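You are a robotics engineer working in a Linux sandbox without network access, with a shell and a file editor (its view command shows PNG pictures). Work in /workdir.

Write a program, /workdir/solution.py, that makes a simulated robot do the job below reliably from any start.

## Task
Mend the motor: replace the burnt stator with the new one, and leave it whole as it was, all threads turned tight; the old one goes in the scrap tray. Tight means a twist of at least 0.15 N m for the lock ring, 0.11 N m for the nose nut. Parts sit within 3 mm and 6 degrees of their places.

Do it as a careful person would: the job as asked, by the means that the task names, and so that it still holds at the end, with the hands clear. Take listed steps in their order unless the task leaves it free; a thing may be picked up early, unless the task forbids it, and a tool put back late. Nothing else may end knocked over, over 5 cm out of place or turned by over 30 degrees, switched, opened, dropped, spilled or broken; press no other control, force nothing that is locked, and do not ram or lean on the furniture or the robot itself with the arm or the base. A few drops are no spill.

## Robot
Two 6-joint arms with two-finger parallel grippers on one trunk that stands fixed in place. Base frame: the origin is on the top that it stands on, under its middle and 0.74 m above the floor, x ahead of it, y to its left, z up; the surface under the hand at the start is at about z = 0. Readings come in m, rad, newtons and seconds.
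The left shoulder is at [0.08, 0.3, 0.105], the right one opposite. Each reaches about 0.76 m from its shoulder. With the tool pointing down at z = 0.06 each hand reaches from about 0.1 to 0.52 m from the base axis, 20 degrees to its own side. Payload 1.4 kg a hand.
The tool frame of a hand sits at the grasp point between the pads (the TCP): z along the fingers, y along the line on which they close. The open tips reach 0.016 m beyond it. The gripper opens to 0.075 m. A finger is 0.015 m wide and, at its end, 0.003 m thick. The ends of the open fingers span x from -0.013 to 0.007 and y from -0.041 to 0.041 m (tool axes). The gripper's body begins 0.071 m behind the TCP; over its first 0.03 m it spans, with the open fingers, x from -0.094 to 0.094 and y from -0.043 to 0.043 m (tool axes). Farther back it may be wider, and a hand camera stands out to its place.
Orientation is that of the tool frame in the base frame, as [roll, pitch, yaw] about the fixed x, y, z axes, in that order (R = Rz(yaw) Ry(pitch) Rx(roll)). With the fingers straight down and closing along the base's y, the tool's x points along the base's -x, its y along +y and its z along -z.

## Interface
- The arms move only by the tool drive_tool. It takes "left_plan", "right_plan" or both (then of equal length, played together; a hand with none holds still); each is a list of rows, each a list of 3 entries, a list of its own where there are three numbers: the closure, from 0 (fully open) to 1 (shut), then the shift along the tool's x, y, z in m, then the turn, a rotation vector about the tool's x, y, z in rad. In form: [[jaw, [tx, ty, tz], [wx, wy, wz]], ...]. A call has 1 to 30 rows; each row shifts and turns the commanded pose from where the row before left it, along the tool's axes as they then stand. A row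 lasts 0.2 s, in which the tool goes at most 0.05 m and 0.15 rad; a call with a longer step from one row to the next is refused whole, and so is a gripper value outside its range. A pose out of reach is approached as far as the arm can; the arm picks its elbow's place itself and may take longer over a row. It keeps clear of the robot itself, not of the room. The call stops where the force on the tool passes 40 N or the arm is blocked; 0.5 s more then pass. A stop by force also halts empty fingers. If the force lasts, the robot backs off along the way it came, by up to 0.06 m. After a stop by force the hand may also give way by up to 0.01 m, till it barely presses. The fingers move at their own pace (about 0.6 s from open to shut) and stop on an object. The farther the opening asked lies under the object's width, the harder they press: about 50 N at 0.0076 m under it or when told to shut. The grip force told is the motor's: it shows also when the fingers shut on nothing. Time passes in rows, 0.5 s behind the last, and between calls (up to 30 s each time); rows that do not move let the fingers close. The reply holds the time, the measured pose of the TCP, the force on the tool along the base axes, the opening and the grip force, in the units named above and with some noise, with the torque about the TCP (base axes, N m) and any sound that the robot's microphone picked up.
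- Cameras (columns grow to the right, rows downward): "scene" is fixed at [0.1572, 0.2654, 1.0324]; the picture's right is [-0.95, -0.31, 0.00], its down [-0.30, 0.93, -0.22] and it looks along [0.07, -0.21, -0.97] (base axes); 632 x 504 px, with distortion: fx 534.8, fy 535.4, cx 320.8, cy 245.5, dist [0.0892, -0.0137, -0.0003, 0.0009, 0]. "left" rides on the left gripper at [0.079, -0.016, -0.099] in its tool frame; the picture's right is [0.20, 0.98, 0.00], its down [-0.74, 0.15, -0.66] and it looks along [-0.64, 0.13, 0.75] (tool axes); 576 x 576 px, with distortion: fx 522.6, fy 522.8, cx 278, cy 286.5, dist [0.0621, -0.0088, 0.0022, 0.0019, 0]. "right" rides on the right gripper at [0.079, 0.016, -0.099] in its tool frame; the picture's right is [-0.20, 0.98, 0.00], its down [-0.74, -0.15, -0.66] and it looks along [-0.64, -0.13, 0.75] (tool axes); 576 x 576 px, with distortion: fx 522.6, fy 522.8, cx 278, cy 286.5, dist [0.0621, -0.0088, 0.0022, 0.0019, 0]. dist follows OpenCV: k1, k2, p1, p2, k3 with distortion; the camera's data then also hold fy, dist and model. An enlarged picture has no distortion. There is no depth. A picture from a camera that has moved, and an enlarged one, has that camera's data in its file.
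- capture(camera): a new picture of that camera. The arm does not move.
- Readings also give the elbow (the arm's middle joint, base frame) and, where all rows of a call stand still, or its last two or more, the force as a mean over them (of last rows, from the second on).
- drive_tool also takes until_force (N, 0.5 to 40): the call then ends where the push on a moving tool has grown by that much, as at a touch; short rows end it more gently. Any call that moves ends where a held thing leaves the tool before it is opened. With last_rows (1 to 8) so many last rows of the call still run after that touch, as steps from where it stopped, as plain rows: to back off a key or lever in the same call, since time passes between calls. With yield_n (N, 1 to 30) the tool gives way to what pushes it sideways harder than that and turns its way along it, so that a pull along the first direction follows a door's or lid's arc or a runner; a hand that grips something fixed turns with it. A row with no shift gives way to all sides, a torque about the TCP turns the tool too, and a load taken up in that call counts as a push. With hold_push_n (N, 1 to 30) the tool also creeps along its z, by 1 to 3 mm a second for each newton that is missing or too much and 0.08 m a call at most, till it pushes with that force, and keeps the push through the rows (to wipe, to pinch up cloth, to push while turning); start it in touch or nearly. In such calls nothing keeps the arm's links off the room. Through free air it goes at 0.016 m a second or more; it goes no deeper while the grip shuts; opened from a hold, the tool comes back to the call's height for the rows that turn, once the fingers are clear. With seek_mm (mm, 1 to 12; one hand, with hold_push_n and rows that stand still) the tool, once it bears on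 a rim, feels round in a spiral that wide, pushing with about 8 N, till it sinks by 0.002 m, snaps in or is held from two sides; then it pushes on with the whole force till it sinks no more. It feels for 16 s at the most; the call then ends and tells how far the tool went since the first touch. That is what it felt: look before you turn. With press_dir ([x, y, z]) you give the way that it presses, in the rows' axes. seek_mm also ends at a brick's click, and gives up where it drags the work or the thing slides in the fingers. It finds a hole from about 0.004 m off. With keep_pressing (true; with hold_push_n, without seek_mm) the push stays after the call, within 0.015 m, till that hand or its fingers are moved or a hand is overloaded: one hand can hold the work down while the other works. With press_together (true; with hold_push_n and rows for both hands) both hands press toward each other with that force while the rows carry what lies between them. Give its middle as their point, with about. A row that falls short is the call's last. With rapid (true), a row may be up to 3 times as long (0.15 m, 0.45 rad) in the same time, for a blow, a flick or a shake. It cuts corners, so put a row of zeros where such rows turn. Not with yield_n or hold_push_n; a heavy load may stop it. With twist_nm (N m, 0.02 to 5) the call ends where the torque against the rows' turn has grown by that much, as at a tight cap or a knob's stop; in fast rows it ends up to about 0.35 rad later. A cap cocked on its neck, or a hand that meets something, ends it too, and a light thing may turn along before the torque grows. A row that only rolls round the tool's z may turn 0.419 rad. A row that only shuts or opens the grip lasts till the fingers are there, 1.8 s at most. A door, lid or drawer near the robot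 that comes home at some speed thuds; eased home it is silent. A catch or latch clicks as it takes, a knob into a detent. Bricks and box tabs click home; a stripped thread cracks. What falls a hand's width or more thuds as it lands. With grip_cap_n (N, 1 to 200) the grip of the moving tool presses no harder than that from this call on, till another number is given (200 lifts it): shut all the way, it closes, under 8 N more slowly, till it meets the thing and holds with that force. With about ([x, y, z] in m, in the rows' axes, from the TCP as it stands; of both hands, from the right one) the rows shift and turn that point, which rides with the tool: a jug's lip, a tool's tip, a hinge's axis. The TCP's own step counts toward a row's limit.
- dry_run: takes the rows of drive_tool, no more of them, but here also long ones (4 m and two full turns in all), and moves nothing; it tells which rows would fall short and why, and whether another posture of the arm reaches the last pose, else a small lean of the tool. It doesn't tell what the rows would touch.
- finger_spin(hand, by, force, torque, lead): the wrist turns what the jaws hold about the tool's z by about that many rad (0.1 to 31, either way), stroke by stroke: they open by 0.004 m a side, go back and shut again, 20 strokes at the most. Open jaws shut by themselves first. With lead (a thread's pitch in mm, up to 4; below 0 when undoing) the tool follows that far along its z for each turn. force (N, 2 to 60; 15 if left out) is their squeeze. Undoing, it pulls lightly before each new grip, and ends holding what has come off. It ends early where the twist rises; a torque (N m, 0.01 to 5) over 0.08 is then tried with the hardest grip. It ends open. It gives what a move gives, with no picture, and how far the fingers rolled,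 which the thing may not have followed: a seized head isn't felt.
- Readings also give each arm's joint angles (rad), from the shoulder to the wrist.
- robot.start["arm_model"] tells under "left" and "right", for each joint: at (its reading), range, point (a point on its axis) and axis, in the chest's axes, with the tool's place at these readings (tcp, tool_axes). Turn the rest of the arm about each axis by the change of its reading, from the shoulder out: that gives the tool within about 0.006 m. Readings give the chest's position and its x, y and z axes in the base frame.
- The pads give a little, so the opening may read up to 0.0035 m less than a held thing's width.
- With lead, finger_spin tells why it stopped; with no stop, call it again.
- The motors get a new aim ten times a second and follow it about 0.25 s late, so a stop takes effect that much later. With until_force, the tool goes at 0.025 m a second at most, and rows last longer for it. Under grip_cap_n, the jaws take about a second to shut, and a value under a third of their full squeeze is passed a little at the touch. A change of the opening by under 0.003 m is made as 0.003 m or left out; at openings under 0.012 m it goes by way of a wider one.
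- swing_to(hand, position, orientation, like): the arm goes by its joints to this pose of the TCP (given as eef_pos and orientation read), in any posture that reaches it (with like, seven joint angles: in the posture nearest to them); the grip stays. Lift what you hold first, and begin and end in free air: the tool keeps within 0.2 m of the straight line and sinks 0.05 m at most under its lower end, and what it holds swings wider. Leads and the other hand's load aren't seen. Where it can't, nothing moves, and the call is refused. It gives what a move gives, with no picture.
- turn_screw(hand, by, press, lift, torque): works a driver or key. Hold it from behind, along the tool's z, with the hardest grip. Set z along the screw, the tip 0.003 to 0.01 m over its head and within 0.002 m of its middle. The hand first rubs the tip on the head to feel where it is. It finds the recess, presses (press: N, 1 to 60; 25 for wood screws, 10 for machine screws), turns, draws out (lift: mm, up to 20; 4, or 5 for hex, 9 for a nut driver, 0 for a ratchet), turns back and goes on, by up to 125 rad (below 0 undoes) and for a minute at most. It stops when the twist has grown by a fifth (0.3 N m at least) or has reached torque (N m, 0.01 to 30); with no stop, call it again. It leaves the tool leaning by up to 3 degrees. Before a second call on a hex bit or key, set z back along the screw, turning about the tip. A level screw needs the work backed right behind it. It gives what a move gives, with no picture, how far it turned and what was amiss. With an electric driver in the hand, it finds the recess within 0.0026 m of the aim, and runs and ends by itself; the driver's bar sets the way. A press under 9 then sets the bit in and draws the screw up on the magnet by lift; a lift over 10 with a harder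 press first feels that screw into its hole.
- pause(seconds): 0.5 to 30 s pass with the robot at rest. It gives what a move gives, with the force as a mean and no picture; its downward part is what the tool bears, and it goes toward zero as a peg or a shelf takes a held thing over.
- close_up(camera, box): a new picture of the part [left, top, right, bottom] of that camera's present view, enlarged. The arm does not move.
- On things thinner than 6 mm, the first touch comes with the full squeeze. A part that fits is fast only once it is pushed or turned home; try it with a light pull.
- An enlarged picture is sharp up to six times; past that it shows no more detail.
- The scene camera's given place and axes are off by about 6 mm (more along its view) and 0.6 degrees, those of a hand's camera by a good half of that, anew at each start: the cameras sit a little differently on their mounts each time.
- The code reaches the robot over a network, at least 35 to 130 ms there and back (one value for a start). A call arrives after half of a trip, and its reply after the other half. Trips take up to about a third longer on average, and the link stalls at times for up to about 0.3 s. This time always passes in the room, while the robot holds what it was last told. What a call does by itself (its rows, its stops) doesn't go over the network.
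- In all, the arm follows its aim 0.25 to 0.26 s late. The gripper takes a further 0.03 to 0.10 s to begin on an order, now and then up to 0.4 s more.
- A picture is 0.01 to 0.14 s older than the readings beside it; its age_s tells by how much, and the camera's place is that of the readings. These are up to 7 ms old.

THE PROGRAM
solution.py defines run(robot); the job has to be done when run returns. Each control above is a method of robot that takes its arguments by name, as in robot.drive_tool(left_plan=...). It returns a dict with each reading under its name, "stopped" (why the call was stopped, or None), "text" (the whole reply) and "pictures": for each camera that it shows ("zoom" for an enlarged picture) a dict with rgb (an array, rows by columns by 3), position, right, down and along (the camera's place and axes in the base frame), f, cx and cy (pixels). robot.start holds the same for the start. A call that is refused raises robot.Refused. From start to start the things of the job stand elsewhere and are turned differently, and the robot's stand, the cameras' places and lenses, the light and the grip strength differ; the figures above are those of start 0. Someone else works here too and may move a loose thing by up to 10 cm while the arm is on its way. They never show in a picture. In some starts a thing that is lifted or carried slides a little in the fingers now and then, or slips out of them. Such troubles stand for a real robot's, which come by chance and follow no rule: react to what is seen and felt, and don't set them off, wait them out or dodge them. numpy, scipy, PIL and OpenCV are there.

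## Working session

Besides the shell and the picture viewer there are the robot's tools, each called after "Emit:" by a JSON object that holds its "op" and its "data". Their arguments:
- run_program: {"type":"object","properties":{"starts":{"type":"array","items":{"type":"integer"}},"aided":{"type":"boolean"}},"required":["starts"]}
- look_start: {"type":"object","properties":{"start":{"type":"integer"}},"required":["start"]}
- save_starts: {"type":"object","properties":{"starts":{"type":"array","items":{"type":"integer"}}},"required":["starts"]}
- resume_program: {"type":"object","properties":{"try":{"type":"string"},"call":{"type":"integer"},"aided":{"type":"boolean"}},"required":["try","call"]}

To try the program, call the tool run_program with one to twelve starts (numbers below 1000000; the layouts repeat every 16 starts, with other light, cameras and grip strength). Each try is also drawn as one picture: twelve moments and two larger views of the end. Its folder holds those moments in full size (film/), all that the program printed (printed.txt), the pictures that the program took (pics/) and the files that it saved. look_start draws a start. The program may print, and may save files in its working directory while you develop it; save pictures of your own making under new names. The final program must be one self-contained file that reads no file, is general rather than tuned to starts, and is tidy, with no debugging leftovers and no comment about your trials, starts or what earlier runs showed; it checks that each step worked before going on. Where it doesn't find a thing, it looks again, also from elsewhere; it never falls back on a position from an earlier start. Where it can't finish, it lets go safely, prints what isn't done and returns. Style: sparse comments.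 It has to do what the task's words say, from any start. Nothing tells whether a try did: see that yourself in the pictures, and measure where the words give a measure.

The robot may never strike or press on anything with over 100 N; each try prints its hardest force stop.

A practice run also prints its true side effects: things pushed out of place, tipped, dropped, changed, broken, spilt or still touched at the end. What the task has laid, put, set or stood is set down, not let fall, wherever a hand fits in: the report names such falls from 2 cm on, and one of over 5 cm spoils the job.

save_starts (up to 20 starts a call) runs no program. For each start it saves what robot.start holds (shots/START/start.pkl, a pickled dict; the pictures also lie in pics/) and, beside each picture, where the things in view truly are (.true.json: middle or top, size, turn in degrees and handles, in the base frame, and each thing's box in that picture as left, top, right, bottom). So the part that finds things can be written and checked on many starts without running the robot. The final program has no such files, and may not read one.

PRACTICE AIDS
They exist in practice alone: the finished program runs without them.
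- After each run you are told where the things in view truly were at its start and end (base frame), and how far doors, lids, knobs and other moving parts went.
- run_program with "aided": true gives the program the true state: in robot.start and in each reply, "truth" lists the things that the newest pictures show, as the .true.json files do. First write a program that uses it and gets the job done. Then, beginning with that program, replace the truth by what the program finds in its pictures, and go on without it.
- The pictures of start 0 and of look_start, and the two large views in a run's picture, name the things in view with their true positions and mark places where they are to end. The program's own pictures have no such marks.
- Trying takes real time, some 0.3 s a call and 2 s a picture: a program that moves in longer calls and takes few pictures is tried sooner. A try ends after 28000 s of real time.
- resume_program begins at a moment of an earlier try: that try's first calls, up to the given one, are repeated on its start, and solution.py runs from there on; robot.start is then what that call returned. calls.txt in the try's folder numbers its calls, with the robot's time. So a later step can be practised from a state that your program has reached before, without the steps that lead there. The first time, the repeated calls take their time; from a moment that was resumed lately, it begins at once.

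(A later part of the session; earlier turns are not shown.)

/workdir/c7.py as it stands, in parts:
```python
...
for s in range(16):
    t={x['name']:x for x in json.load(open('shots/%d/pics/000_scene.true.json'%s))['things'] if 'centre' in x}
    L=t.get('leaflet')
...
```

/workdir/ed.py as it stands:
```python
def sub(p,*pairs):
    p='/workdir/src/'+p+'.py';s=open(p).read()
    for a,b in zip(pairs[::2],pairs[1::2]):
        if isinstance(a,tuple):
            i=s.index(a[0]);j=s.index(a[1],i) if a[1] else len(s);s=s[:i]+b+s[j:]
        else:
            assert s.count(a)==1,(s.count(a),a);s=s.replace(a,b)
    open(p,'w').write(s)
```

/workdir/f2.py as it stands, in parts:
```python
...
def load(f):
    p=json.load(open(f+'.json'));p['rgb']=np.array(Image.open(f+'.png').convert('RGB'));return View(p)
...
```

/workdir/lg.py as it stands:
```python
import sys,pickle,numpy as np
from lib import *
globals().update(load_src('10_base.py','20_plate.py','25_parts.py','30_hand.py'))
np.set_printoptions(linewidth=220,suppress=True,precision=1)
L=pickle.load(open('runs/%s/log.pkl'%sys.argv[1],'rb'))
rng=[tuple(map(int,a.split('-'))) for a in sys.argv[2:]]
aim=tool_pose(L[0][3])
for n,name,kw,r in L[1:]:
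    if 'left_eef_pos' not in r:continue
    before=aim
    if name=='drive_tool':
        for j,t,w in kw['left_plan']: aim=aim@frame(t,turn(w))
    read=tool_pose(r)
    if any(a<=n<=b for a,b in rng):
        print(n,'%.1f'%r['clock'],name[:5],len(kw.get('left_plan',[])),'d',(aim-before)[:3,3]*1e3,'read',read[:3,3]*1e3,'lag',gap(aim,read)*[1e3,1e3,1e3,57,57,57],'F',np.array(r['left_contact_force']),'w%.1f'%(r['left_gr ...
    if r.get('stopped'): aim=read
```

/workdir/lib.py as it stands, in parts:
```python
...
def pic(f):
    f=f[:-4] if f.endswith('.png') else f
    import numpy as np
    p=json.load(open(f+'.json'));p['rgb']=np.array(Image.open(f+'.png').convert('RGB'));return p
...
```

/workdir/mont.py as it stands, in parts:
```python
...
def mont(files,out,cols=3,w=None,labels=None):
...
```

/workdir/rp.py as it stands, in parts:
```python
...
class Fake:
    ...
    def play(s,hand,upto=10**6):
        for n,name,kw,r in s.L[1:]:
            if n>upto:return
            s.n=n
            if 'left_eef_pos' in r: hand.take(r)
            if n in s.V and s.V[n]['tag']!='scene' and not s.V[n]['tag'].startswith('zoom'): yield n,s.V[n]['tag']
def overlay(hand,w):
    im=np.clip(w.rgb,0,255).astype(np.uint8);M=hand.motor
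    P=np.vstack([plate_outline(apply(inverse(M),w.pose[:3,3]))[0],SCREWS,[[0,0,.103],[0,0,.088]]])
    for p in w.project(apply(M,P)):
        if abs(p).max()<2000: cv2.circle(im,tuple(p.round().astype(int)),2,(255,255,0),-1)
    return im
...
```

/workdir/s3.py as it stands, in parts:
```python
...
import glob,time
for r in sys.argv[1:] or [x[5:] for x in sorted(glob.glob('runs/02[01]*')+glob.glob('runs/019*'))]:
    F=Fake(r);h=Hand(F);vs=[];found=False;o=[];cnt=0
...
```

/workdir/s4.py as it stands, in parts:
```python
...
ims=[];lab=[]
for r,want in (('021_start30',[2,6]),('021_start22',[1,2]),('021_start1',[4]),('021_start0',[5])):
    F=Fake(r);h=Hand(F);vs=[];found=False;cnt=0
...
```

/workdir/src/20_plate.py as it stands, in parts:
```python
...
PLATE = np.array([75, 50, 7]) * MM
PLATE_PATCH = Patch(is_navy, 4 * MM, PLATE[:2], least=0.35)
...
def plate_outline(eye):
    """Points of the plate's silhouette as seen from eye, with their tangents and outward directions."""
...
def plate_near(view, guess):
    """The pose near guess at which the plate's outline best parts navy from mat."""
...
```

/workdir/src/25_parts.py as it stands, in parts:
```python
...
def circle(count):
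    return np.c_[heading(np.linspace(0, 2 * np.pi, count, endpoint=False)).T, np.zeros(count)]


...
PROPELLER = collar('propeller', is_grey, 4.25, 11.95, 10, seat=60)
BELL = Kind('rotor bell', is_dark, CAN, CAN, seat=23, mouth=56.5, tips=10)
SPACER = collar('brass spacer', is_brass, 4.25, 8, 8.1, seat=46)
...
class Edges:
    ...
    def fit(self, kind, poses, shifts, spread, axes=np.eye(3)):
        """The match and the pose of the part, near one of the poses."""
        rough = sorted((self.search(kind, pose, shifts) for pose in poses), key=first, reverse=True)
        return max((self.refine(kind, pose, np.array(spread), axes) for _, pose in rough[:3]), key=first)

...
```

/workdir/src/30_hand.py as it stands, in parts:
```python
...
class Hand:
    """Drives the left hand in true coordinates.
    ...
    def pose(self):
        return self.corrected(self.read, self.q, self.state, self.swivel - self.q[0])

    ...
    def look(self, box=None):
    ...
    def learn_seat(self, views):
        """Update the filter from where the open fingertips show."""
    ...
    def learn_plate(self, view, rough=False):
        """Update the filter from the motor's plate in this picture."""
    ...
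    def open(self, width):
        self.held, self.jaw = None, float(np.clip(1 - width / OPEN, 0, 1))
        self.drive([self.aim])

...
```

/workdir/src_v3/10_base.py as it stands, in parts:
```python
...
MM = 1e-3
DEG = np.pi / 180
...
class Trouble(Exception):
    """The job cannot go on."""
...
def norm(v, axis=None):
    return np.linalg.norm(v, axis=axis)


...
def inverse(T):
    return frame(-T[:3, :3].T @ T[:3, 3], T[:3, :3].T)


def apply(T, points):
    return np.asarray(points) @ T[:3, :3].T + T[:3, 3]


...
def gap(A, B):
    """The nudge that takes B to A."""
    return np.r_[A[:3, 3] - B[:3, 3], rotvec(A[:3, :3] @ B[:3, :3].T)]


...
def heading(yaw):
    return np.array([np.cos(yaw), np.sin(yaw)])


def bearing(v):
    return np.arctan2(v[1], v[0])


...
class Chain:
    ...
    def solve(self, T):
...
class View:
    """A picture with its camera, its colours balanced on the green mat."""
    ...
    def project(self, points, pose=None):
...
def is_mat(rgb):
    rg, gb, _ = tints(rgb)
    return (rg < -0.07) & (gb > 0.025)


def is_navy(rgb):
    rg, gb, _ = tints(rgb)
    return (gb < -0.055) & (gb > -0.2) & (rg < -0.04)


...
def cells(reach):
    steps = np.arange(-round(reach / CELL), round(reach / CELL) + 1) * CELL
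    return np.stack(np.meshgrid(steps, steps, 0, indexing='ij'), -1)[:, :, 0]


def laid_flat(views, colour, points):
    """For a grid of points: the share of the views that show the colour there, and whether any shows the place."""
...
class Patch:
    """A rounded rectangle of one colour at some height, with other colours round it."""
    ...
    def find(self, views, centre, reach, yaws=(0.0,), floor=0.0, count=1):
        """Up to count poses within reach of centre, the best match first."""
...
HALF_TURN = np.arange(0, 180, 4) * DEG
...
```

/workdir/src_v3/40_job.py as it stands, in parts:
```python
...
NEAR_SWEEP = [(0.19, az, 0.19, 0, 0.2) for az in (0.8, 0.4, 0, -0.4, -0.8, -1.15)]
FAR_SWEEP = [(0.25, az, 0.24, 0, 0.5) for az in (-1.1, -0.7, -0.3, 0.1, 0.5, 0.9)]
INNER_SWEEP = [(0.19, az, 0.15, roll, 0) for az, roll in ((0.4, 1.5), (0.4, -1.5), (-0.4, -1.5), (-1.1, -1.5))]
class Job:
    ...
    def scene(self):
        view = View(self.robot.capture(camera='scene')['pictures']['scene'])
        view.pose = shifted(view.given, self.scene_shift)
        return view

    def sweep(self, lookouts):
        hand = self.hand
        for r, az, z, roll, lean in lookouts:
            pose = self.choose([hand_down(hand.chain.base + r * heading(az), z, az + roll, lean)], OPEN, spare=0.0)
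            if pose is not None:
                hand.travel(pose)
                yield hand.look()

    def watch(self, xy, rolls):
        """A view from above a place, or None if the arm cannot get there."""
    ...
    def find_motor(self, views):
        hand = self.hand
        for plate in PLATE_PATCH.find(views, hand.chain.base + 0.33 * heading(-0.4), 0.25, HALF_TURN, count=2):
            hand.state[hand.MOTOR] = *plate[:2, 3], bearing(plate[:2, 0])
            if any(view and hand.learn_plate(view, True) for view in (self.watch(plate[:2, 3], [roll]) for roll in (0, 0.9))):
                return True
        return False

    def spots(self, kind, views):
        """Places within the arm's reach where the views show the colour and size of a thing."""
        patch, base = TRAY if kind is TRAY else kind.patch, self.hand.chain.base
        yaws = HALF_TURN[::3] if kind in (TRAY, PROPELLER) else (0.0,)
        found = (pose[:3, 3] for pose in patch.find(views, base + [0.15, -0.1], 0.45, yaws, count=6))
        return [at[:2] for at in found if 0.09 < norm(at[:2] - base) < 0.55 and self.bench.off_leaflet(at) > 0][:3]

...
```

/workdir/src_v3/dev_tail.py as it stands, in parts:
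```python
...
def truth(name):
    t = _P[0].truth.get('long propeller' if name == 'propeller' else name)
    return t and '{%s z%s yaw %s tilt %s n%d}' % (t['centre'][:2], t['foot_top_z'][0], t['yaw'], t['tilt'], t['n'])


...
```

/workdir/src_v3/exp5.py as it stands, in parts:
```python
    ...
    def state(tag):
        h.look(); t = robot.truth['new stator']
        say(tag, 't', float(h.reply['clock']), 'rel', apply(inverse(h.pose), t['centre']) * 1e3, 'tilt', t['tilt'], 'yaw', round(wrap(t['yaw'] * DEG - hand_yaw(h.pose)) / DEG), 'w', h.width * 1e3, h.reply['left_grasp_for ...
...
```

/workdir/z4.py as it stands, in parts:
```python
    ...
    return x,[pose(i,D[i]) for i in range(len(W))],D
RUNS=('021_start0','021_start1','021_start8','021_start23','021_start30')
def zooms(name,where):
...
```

View /workdir/tmp/m.png

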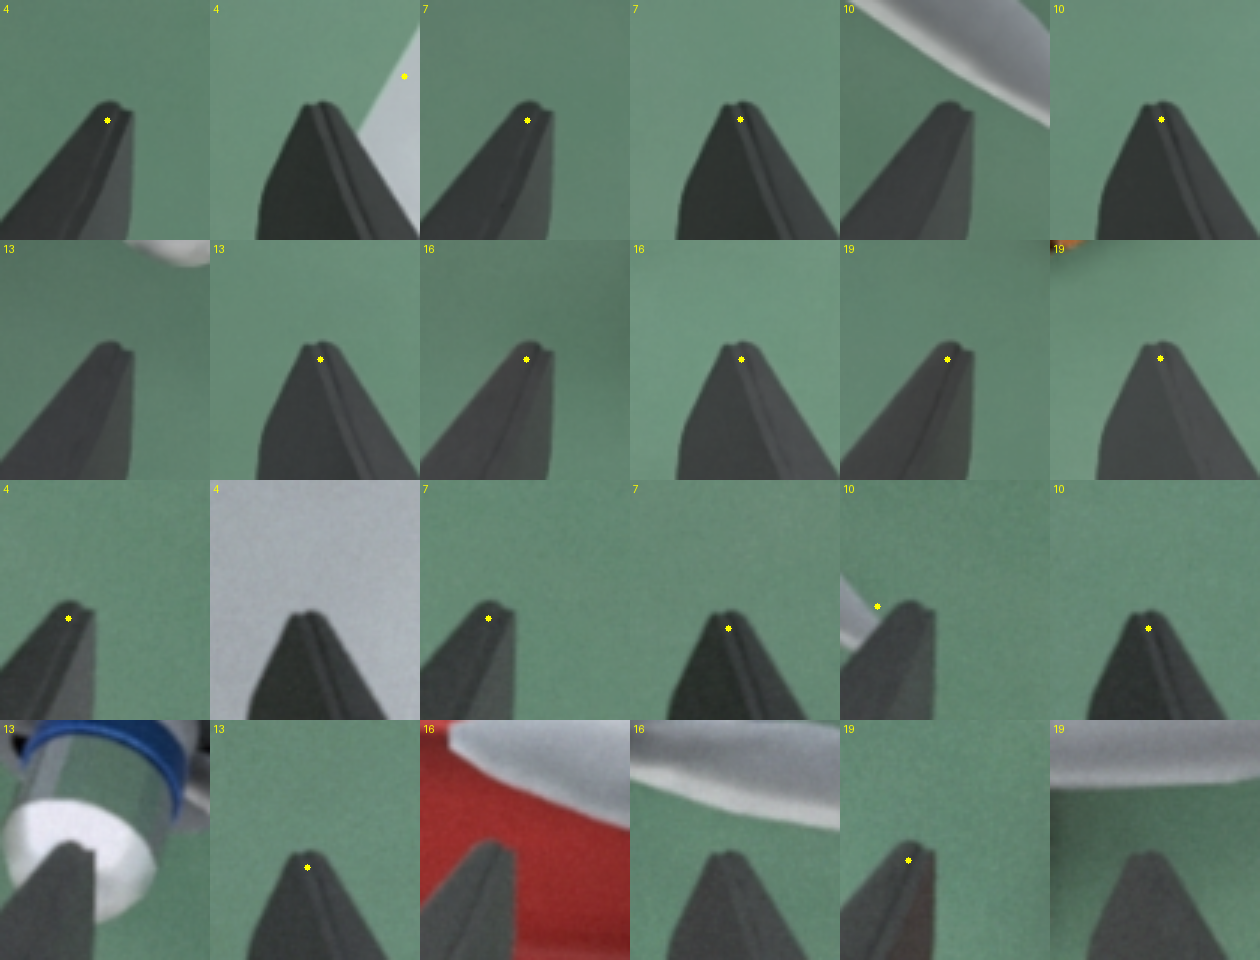

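```bash
cd /workdir && cat > s5.py <<'EOF'
from rp import *
ims=[];lab=[]
for r in ('021_start30','021_start22','021_start1','021_start0','021_start23','021_start8'):
    F=Fake(r);h=Hand(F);vs=[]
    for n,tag in F.play(h,20):
        if tag=='sweep': vs.append(h.look())
    grid=cells(0.25)+[.33,.13,.004];a,seen=laid_flat(vs,is_navy,grid);b,_=laid_flat(vs,is_mat,grid)
    im=(np.dstack([0.3*(1-seen),b,a])*255).astype(np.uint8)[::-1,::-1].copy();ims.append(im)
    f=PLATE_PATCH.find(vs,h.chain.base+0.33*heading(-0.4),0.25,HALF_TURN,count=2)
    lab.append(r+' '+str([(p[:2,3]*1e3,round(bearing(p[:2,0])/DEG)) for p in f]));print(lab[-1],[v.gain for v in vs][:2])
mont(ims,'tmp/m.png',3,500,lab)
EOF
python3 s5.py
```

```text
021_start30 [] [array([0.9, 0.9, 0.9], dtype=float32), array([0.8, 0.8, 0.8], dtype=float32)]
021_start22 [(array([256. , 207.3]), 140)] [array([0.8, 0.9, 0.8], dtype=float32), array([0.7, 0.7, 0.7], dtype=float32)]
021_start1 [(array([387.9, 181.4]), 48)] [array([0.8, 0.8, 0.7], dtype=float32), array([0.8, 0.8, 0.8], dtype=float32)]
021_start0 [(array([330. , 115.4]), 16)] [array([1. , 0.9, 0.9], dtype=float32), array([1. , 1. , 0.9], dtype=float32)]
021_start23 [] [array([1., 1., 1.], dtype=float32), array([1.3, 1.2, 1.3], dtype=float32)]
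021_start8 [(array([310. , 117.5]), 44)] [array([1.1, 1.1, 1.1], dtype=float32), array([1.1, 1.1, 1.1], dtype=float32)]
```

View /workdir/tmp/m.png

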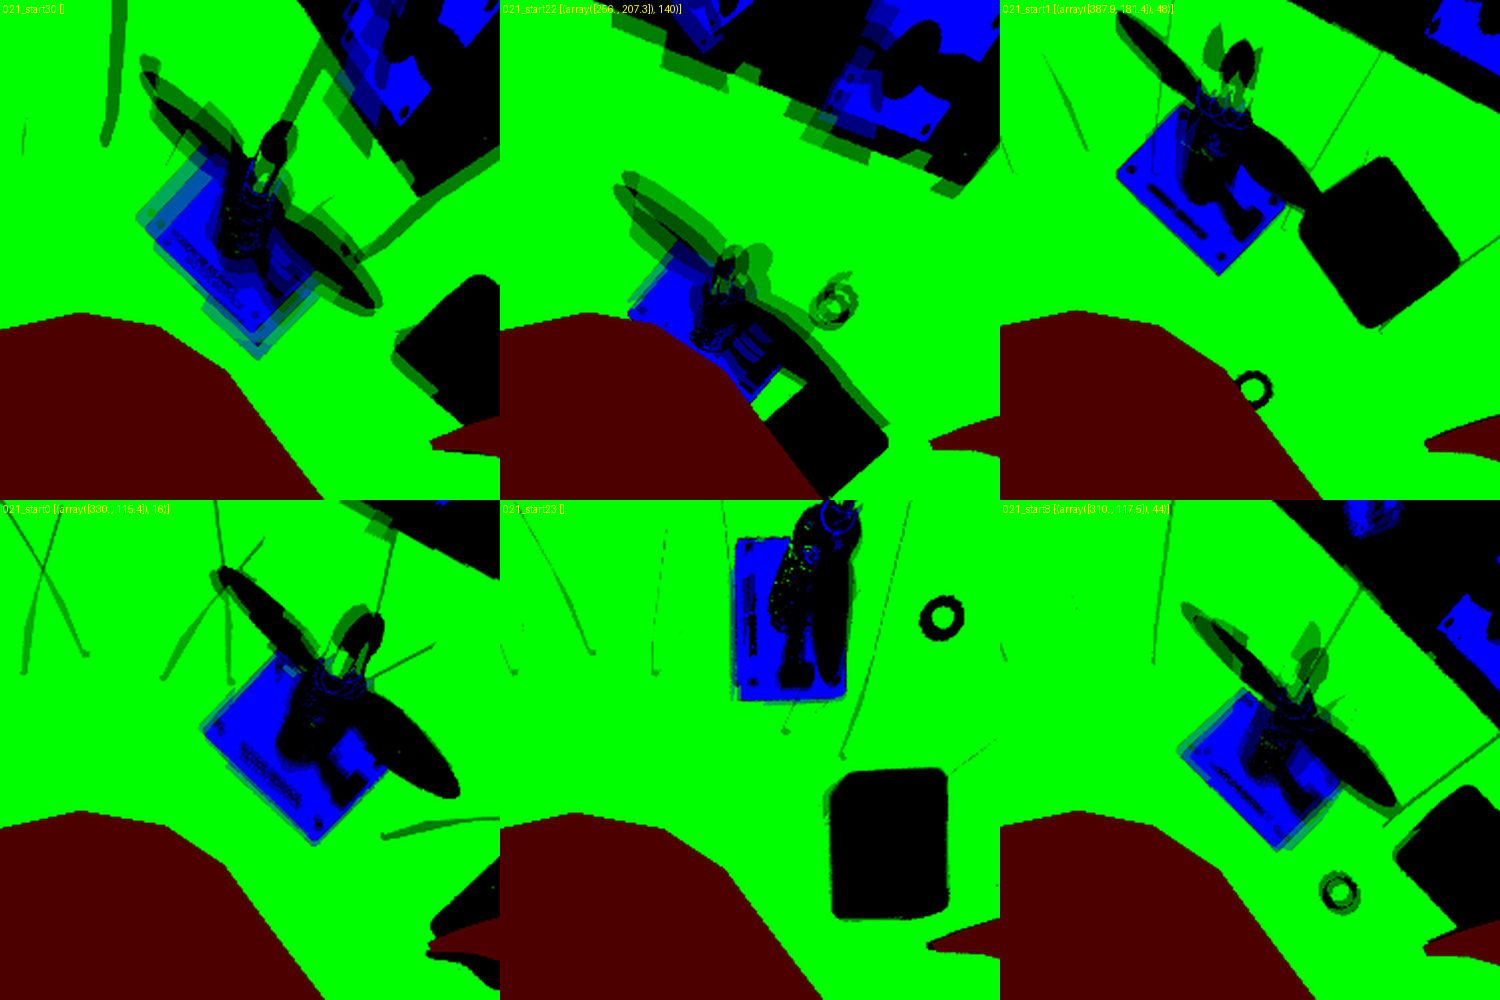

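```bash
cd /workdir && python3 - <<'EOF'
from ed import sub
sub('10_base',"def normals_in_picture","def navy_or_mat(rgb):\n    return 2.0 * is_navy(rgb) - is_mat(rgb)\n\n\ndef normals_in_picture",
"[:, None]\n\n\n\n# ------","[:, None]\n\n\n# ------")
sub('20_plate',"Patch(is_navy, 4 * MM, PLATE[:2], least=0.35)","Patch(navy_or_mat, 4 * MM, PLATE[:2], least=0.9)",
"lambda rgb: 1.0 * is_navy(rgb) - is_mat(rgb)","navy_or_mat")
EOF
cat > s6.py <<'EOF'
from rp import *
import glob
def sc(views,p):
    lo,hi=0,3
    for _ in range(7):
        PLATE_PATCH.least=(lo+hi)/2
        if PLATE_PATCH.find(views,p[:2,3],0.001,[bearing(p[:2,0])]): lo=PLATE_PATCH.least
        else: hi=PLATE_PATCH.least
    PLATE_PATCH.least=0.5;return round(lo,2)
PLATE_PATCH.least=0.5
for r in [x[5:] for x in sorted(glob.glob('runs/02[01]*')+glob.glob('runs/019*26'))]:
    F=Fake(r);h=Hand(F);vs=[]
    for n,tag in F.play(h,20):
        if tag=='sweep': vs.append(h.look())
    f=PLATE_PATCH.find(vs,h.chain.base+0.33*heading(-0.4),0.25,HALF_TURN,count=2)
    print(r,[(p[:2,3]*1e3,round(bearing(p[:2,0])/DEG),sc(vs,p)) for p in f])
for s in range(16):
    w=View(pic('shots/%d/pics/000_scene'%s));t=[t for t in json.load(open('shots/%d/pics/000_scene.true.json'%s))['things'] if t['name'] in('rotor bell','long propeller')]
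    f=PLATE_PATCH.find([w],np.array([.08,.3])+0.33*heading(-0.4),0.25,HALF_TURN,count=2)
    print(s,t and (t[0]['centre'][:2],t[0]['yaw']%180),[(p[:2,3]*1e3,round(bearing(p[:2,0])/DEG),sc([w],p)) for p in f])
EOF
python3 s6.py | sed 's/array//g;s/np.float64//g'
```

```text
019_start26 [(([288.1, 129.4]), 44, 1.57), (([120.1, 149.4]), 36, 0.98)]
020_start19 [(([284.3, 139.6]), 44, 1.64), (([122.3, 155.6]), 36, 0.98)]
020_start8 [(([308. , 117.5]), 48, 1.64), (([118. , 155.5]), 36, 0.98)]
021_start0 [(([334. ,  97.4]), 48, 1.24), (([126. , 153.4]), 36, 0.98)]
021_start1 [(([389.9, 181.4]), 48, 1.76), (([209.9, 277.4]), 84, 0.96)]
021_start22 [(([256. , 205.3]), 144, 1.17), (([204. , 335.3]), 104, 0.96)]
021_start23 [(([454. , 101.4]), 0, 1.12), (([126. , 155.4]), 36, 0.98)]
021_start30 [(([328. , 153.5]), 44, 1.05), (([122. , 151.5]), 36, 0.98)]
021_start8 [(([308. , 117.5]), 48, 1.64), (([120. , 157.5]), 36, 0.98)]
0 ([0.325, 0.099], 45.0) [(([330. ,  93.5]), 44, 1.66), (([224. , 315.5]), 92, 0.56)]
1 ([0.396, 0.17], 45.0) [(([398. , 165.5]), 44, 1.66), (([328. , -10.5]), 32, 0.82)]
2 ([0.361, 0.205], 45.0) [(([360. , 217.5]), 44, 1.48), (([540. , -14.5]), 52, 0.94)]
3 ([0.29, 0.134], 45.0) [(([294. , 141.5]), 44, 1.24), (([494. , -18.5]), 44, 0.75)]
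4 ([0.325, 0.17], 45.0) [(([304. , 169.5]), 44, 1.8), (([206. ,  25.5]), 112, 0.84)]
5 ([0.361, 0.205], 45.0) [(([368. , 201.5]), 44, 1.31), (([544. ,  47.5]), 32, 0.87)]
6 ([0.255, 0.17], 45.0) [(([252. , 169.5]), 44, 1.62), (([496. ,  13.5]), 60, 0.96)]
7 ([0.45, 0.09], 0.0) [(([444. ,  99.5]), 0, 1.73), (([222. ,  15.5]), 0, 0.94)]
8 ([0.325, 0.099], 45.0) [(([326. ,  99.5]), 44, 1.78)]
9 ([0.29, 0.134], 45.0) [(([304. , 123.5]), 44, 1.71), (([524. , -12.5]), 60, 0.54)]
10 ([0.29, 0.134], 45.0) [(([284. , 139.5]), 44, 1.5), (([442. , -60.5]), 32, 0.98)]
11 ([0.325, 0.099], 45.0) [(([338. ,  99.5]), 44, 1.55), (([512. , -22.5]), 56, 0.87)]
12 ([0.361, 0.134], 45.0) [(([364. , 129.5]), 44, 1.85), (([246. , -36.5]), 112, 0.61)]
13 ([0.29, 0.205], 45.0) [(([290. , 201.5]), 44, 1.59), (([448. , -48.5]), 56, 0.89)]
14 ([0.325, 0.17], 45.0) [(([324. , 169.5]), 48, 1.55), (([562. ,  23.5]), 152, 0.73)]
15 ([0.325, 0.099], 45.0) [(([334. ,  93.5]), 44, 1.83)]
```

```bash
cd /workdir && python3 - <<'EOF'
from ed import sub
sub('20_plate',"least=0.9)","least=1.0)","np.arange(-0.25, 0.26, 0.025)","np.arange(-1.57, 1.57, 0.03)")
sub('30_hand',"        if not fit:\n            return False\n","        if not fit or fit[0] @ np.linalg.solve(prior, fit[0]) > 80:\n            return False\n")
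sub('40_job',("        scene, views, seated, found =","        for view in views + close:"),'''        scene, views, seated = self.scene(), [], False
        for lookouts in (NEAR_SWEEP, FAR_SWEEP, INNER_SWEEP):
            views += self.sweep(lookouts)
            seated = seated or hand.learn_seat(views)
            close = seated and (self.find_motor(views + [scene]) or self.find_motor([scene]))
            if close:
                break
        else:
            raise Trouble('the fingertips or the motor cannot be made out')
''',
("    def find_motor(","    def spots("),'''    def find_motor(self, views):
        """Close views of the motor's plate that agree with each other; none if it is not found."""
        hand = self.hand
        for plate in PLATE_PATCH.find(views, hand.chain.base + 0.33 * heading(-0.4), 0.25, HALF_TURN, count=2):
            before, close = (hand.state.copy(), hand.cov), []
            for roll in (0, -0.9, 0.9, 0):
                view = self.watch(plate[:2, 3], [roll])
                if view and not close:
                    guess = plate_near(view, plate)
                    hand.state[hand.MOTOR] = *guess[:2, 3], bearing(guess[:2, 0])
                if view and hand.learn_plate(view, rough=True):
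                    close, plate = close + [view], hand.motor
            if len(close) > 1:
                return close
            hand.state, hand.cov = before
        return []

''')
EOF
cat > s3.py <<'EOF'
from rp import *
import glob,time
ims=[];lab=[]
for r in sys.argv[1:] or [x[5:] for x in sorted(glob.glob('runs/02[01]*')+glob.glob('runs/019*'))]:
    F=Fake(r);h=Hand(F);vs=[View(pic(F.V[1]['file']))];found=False;o=[];cnt=0;close=0
    for n,tag in F.play(h,60):
        if tag=='sweep':
            if not found: vs.append(h.look())
            continue
        if not found:
            o.append('seat %s'%h.learn_seat(vs[1:]))
            p=PLATE_PATCH.find(vs,h.chain.base+0.33*heading(-0.4),0.25,HALF_TURN,count=2)[0];found=True;o.append('%s %d'%(p[:2,3]*1e3,bearing(p[:2,0])/DEG))
        if tag not in('watch','inspect','grasp'): continue
        cnt+=1;w=h.look()
        if not close: q=plate_near(w,p);h.state[h.MOTOR]=*q[:2,3],bearing(q[:2,0])
        b=h.pose;m=h.motor;im=overlay(h,w);M=plate_near(w,h.motor);ok=h.learn_plate(w,tag=='watch');d=gap(inverse(h.motor)@h.pose,inverse(m)@b);close+=ok
        if not ok and norm(b[:2,3]-m[:2,3])<0.06:
            for x in w.project(apply(M,plate_outline(apply(inverse(M),w.pose[:3,3]))[0])):
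                if abs(x).max()<2000: cv2.circle(im,tuple(x.round().astype(int)),2,(255,0,255),-1)
            ims.append(im);lab.append(r+' %d'%n)
        o.append('%s%s%.1f'%(tag[0],'+' if ok else '-',norm(d[:3])*1e3))
    print(r,*o,h.state[h.MOTOR]*[1e3,1e3,57.3],'off',h.state[:6]*57.3)
if ims: mont(ims[:6],'tmp/m.png',3,520,lab)
print(lab)
EOF
time python3 s3.py
```

```text
019_start19 seat True [284.3 139.6] 44 w+5.5 w+0.1 w+0.8 w+0.5 [289.1 136.7  43.8] off [ 0.7 -0.9 -0.6 -0.5  0.4  0.4]
019_start23 seat True [450.   75.4] 0 w+7.9 w+1.2 w+2.8 w+0.4 w-0.0 [453.   85.2  -1.3] off [-0.6  1.5  0.4 -0.7 -0.9 -3.4]
019_start26 seat True [286.1 133.4] 44 w+2.4 w+1.4 w+0.6 w+0.4 w-0.0 [291.5 132.7  45. ] off [0.  0.1 0.2 0.1 0.1 1.7]Traceback (most recent call last):
  File "/workdir/s3.py", line 12, in <module>
    p=PLATE_PATCH.find(vs,h.chain.base+0.33*heading(-0.4),0.25,HALF_TURN,count=2)[0];found=True;o.append('%s %d'%(p[:2,3]*1e3,bearing(p[:2,0])/DEG))
      ~~~~~~~~~~~~~~~~~~~~~~~~~~~~~~~~~~~~~~~~~~~~~~~~~~~~~~~~~~~~~~~~~~~~~~~~~~~^^^
IndexError: list index out of range

real	0m14.997s
user	0m15.052s
sys	0m0.164s
```

```bash
cd /workdir && python3 - <<'EOF'
from ed import sub
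sub('40_job',"(self.find_motor(views + [scene]) or self.find_motor([scene]))","(self.find_motor([scene]) or self.find_motor(views))")
EOF
sed -i 's/p=PLATE_PATCH.find(vs,h/p=PLATE_PATCH.find(vs[:1],h/' s3.py; time python3 s3.py
```

```text
019_start19 seat True [294.3 111.6] 44 w+5.5 w+0.1 w+0.8 w+0.5 [289.1 136.7  43.8] off [ 0.7 -0.9 -0.6 -0.5  0.4  0.4]
019_start23 seat True [448.   75.4] 0 w+7.9 w+1.2 w+2.8 w+0.4 w-0.0 [453.   85.2  -1.3] off [-0.6  1.5  0.4 -0.7 -0.9 -3.4]
019_start26 seat True [288.1 135.4] 44 w+2.4 w+1.4 w+0.6 w+0.4 w-0.0 [291.5 132.7  45. ] off [0.  0.1 0.2 0.1 0.1 1.7]
019_start30 seat True [338.  183.5] 48 w+11.3 w-0.0 w+1.6 w+0.3 w+0.4 w-0.0 [326.5 163.5  48.3] off [-0.4  0.3  1.5  1.   2.6  2. ]
020_start19 seat True [294.3 111.6] 44 w+4.7 w+1.2 w+1.7 w+0.5 w+3.5 i+0.4 g+0.4 g+0.4 g+0.1 [289.8 137.6  44.5] off [ 0.5 -1.  -0.3 -0.5  0.5  0.8]
020_start8 seat True [326.   99.5] 44 w+9.8 w+1.4 w+0.7 w+0.4 w+3.2 i+1.1 g+0.2 g+0.1 g+0.5 [323.  104.2  44.7] off [ 0.9 -0.1 -1.3 -2.2  1.1  0.9]
021_start0 seat True [330.   93.4] 44 w+7.9 w+1.2 w+1.3 w+0.4 w+4.8 i+0.2 g+1.1 g+0.4 g+0.2 [327.7  93.6  45.1] off [ 0.1  0.1  1.6  0.8  1.  -0.9]
021_start1 seat True [397.9 165.4] 44 w+4.4 w+0.8 w+0.6 w-0.0 w+0.7 w-0.0 i+0.8 g+1.2 g+0.4 g+0.8 [397.  170.8  44.2] off [-0.1  0.4 -0.  -1.2  0.  -1.9]
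021_start22 seat True [240.  171.3] 44 w+6.5 w+2.2 w+0.9 w+1.9 w-0.0 i+2.8 g+1.0 g+0.6 g+0.4 [253.7 168.7  46.6] off [-0.8 -1.6  0.6  0.6  1.7 -3.9]
021_start23 seat True [448.   75.4] 0 w+7.8 w+1.1 w+1.7 w+0.7 w-0.0 i+0.5 g+1.8 g+0.7 g+0.4 [450.5  87.   -1.3] off [-0.3  0.1 -0.2  1.1 -0.8 -3. ]
021_start30 seat True [338.  183.5] 48 w+11.4 w-0.0 w+2.0 w+0.5 w+0.8 w-0.0 i+0.8 g+1.6 g+0.5 g+0.3 [325.  163.4  46.9] off [-0.5 -0.3  1.   2.   2.7  0.6]
021_start8 seat True [326.   99.5] 44 w+10.5 w+1.2 w+0.3 w+0.9 w+5.8 i+0.4 g+0.6 g+0.3 g+0.1 [324.6 104.2  45.3] off [ 0.3 -0.3 -0.8 -2.7  1.1  0.8]
['019_start30 25', '021_start1 31', '021_start30 25']
real	1m7.176s
user	1m7.096s
sys	0m0.220s
```

View /workdir/tmp/m.png

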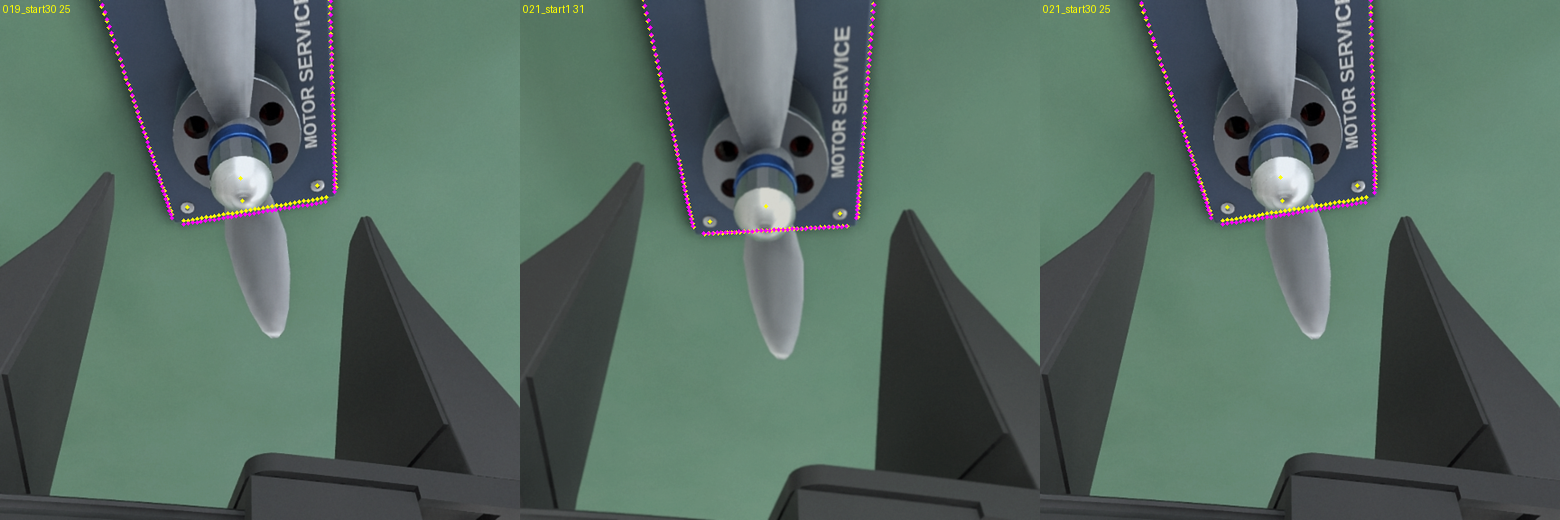

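```bash
cd /workdir && python3 - <<'EOF'
from ed import sub
sub('20_plate',"PLATE[:2] - 3 * MM).sum(0)\n","PLATE[:2] - 3 * MM).sum(0) + 2 * good[len(edges):].sum()\n")
EOF
python3 lg.py 021_start30 132-138 150-155 172-174 195-197 273-275 476-478 644-646 812-814
```

```text
132 205.5 drive 19 d [ 78.  -54.   49.2] read [327.  162.1 106.8] lag [-3.1  1.1 -4.  -0.   0.1 -0.1] F [ 1.2 -2.1  0.7] w42.8
135 207.2 drive 3 d [ -2.8  -0.3 -17.1] read [323.8 162.6  86.9] lag [-2.7  0.3 -1.2 -0.2 -0.2  0. ] F [0.4 0.4 1. ] w42.8
136 208.0 drive 1 d [ 0.6 -0.9 -0.3] read [323.4 161.7  86. ] lag [-1.8  0.3 -0.6 -0.4 -0.3  0.3] F [0.  0.2 0.3] w42.8
137 209.3 drive 1 d [-0.  -0.  -1.4] read [324.8 161.4  84.2] lag [-3.2  0.6 -0.2 -0.3  0.1  0.1] F [0.9 0.2 1.7] w22.4
138 210.5 drive 3 d [ 1.9  0.5 28.3] read [324.  162.5 107.9] lag [-0.4  0.   4.4 -0.5 -0.5 -0. ] F [ 0.2  0.4 -1.2] w22.4
150 224.2 drive 12 d [   0.5 -142.4   50.8] read [327.  163.5 101.4] lag [-2.4  1.9 -3.9  0.2  0.1  0.2] F [ 3.8 -0.2  1.8] w45.2
153 225.8 drive 3 d [ -2.6   1.1 -19.2] read [323.4 164.4  80.9] lag [-1.4  2.2 -2.6  0.3 -0.1  0.2] F [ 2.1 -0.9  1.6] w45.2
154 226.6 drive 1 d [ 1.2  0.1 -1.6] read [324.2 164.1  80. ] lag [-1.   2.5 -3.4  0.3 -0.1  0.1] F [-0.5  0.3  1.1] w45.2
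155 228.0 drive 1 d [0.  0.  1.4] read [324.7 164.7  79.3] lag [-1.5  1.9 -1.2  0.   0.1  0.1] F [ 1.4 -1.1  1.3] w22.8
172 251.8 drive 5 d [ -2.1   0.7 -34.5] read [323.1 163.2  50.5] lag [-1.6  0.6 -2.  -0.   0.2  0. ] F [-0.7  0.1  0. ] w73.6
173 252.6 drive 1 d [ 1.2 -1.3 -2.4] read [323.4 162.7  47.5] lag [-0.7 -0.2 -1.3 -0.1  0.1  0.2] F [-0.7  0.7  0.3] w73.6
174 254.5 drive 1 d [-0.  -0.   0.6] read [324.  162.3  46.1] lag [-1.3  0.2  0.7 -0.1  0.   0. ] F [ 1.5  0.1 -0.1] w52.8
195 277.7 drive 2 d [ -2.4   0.2 -12.4] read [323.2 162.   65.9] lag [-1.8  1.  -1.   0.1 -0.  -0.1] F [ 3.5 -1.4  1.3] w36.0
196 278.5 drive 1 d [ 0.6  0.1 -3.2] read [323.  163.   62.8] lag [-0.9  0.1 -1.1  0.1 -0.  -0.1] F [-1.8  1.2  0.3] w36.0
197 279.9 drive 1 d [-0.  -0.   1.1] read [323.3 162.9  63. ] lag [-1.2  0.2 -0.2  0.1  0.1 -0.2] F [1.8 0.3 1.8] w14.0
273 401.1 drive 3 d [ -1.4  -1.1 -20.2] read [324.3 162.8  41.6] lag [-1.8 -0.5  1.2 -0.4  0.2  0.2] F [ 0.9 -0.7  1.3] w61.2
274 401.9 drive 1 d [-0.8 -1.4 -3. ] read [322.9 162.   37.8] lag [-1.2 -1.1  2.  -0.3  0.   0.1] F [ 0.8 -1.1  1.2] w61.2
275 402.8 drive 1 d [-0.  -0.   1.2] read [322.  163.1  37.5] lag [-0.3 -2.2  3.5 -0.4 -0.1 -0. ] F [-3.4  1.3  0.3] w40.4
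476 457.0 drive 3 d [ -3.1  -0.4 -18.4] read [61.1 42.7 24.6] lag [-1.  -1.3  0.8  0.1 -0.  -0.2] F [1.4 0.9 4.3] w61.2
477 457.8 drive 1 d [ 0.9 -0.7 -6.1] read [61.3 42.6 24.1] lag [-0.3 -1.9 -4.8  0.3  0.  -0.1] F [0.  2.4 7. ] w61.2
478 459.1 drive 1 d [-0.  -0.   8.7] read [62.1 43.6 25.2] lag [-1.1 -2.9  2.8 -0.2 -0.2 -0.1] F [ 0.3 -0.8  0.2] w40.8
644 665.2 drive 1 d [-1.  -0.8 -6.7] read [181.9 139.1  27.5] lag [-2.4 -0.4  1.4  0.1 -0.2 -0.3] F [-0.6 -0.1  0.7] w48.0
645 666.0 drive 1 d [-0.6 -0.2 -4.8] read [181.1 138.8  23.3] lag [-2.3 -0.3  0.8  0.1 -0.  -0.1] F [0.1 0.1 0.4] w48.0
646 667.4 drive 1 d [-0.   0.   1.1] read [181.1 139.2  23.4] lag [-2.3 -0.7  1.8 -0.   0.  -0.1] F [ 0.   0.  -0.2] w26.4
812 872.5 drive 2 d [-0.5  0.5 -8.3] read [321.8 307.1  21.2] lag [ 2.8  1.5 -3.8 -0.1  0.6 -1. ] F [0.1 0.4 0.8] w44.0
813 873.3 drive 1 d [ 0.   0.3 -5. ] read [321.6 307.2  16.8] lag [ 3.   1.8 -4.4 -0.1  0.4 -1. ] F [0.6 0.3 2.7] w44.0
814 874.2 drive 1 d [-0.  -0.   2.5] read [321.1 307.1  17. ] lag [ 3.5  1.9 -2.1 -0.  -0.  -0.8] F [3.7 1.2 0.8] w22.4
```

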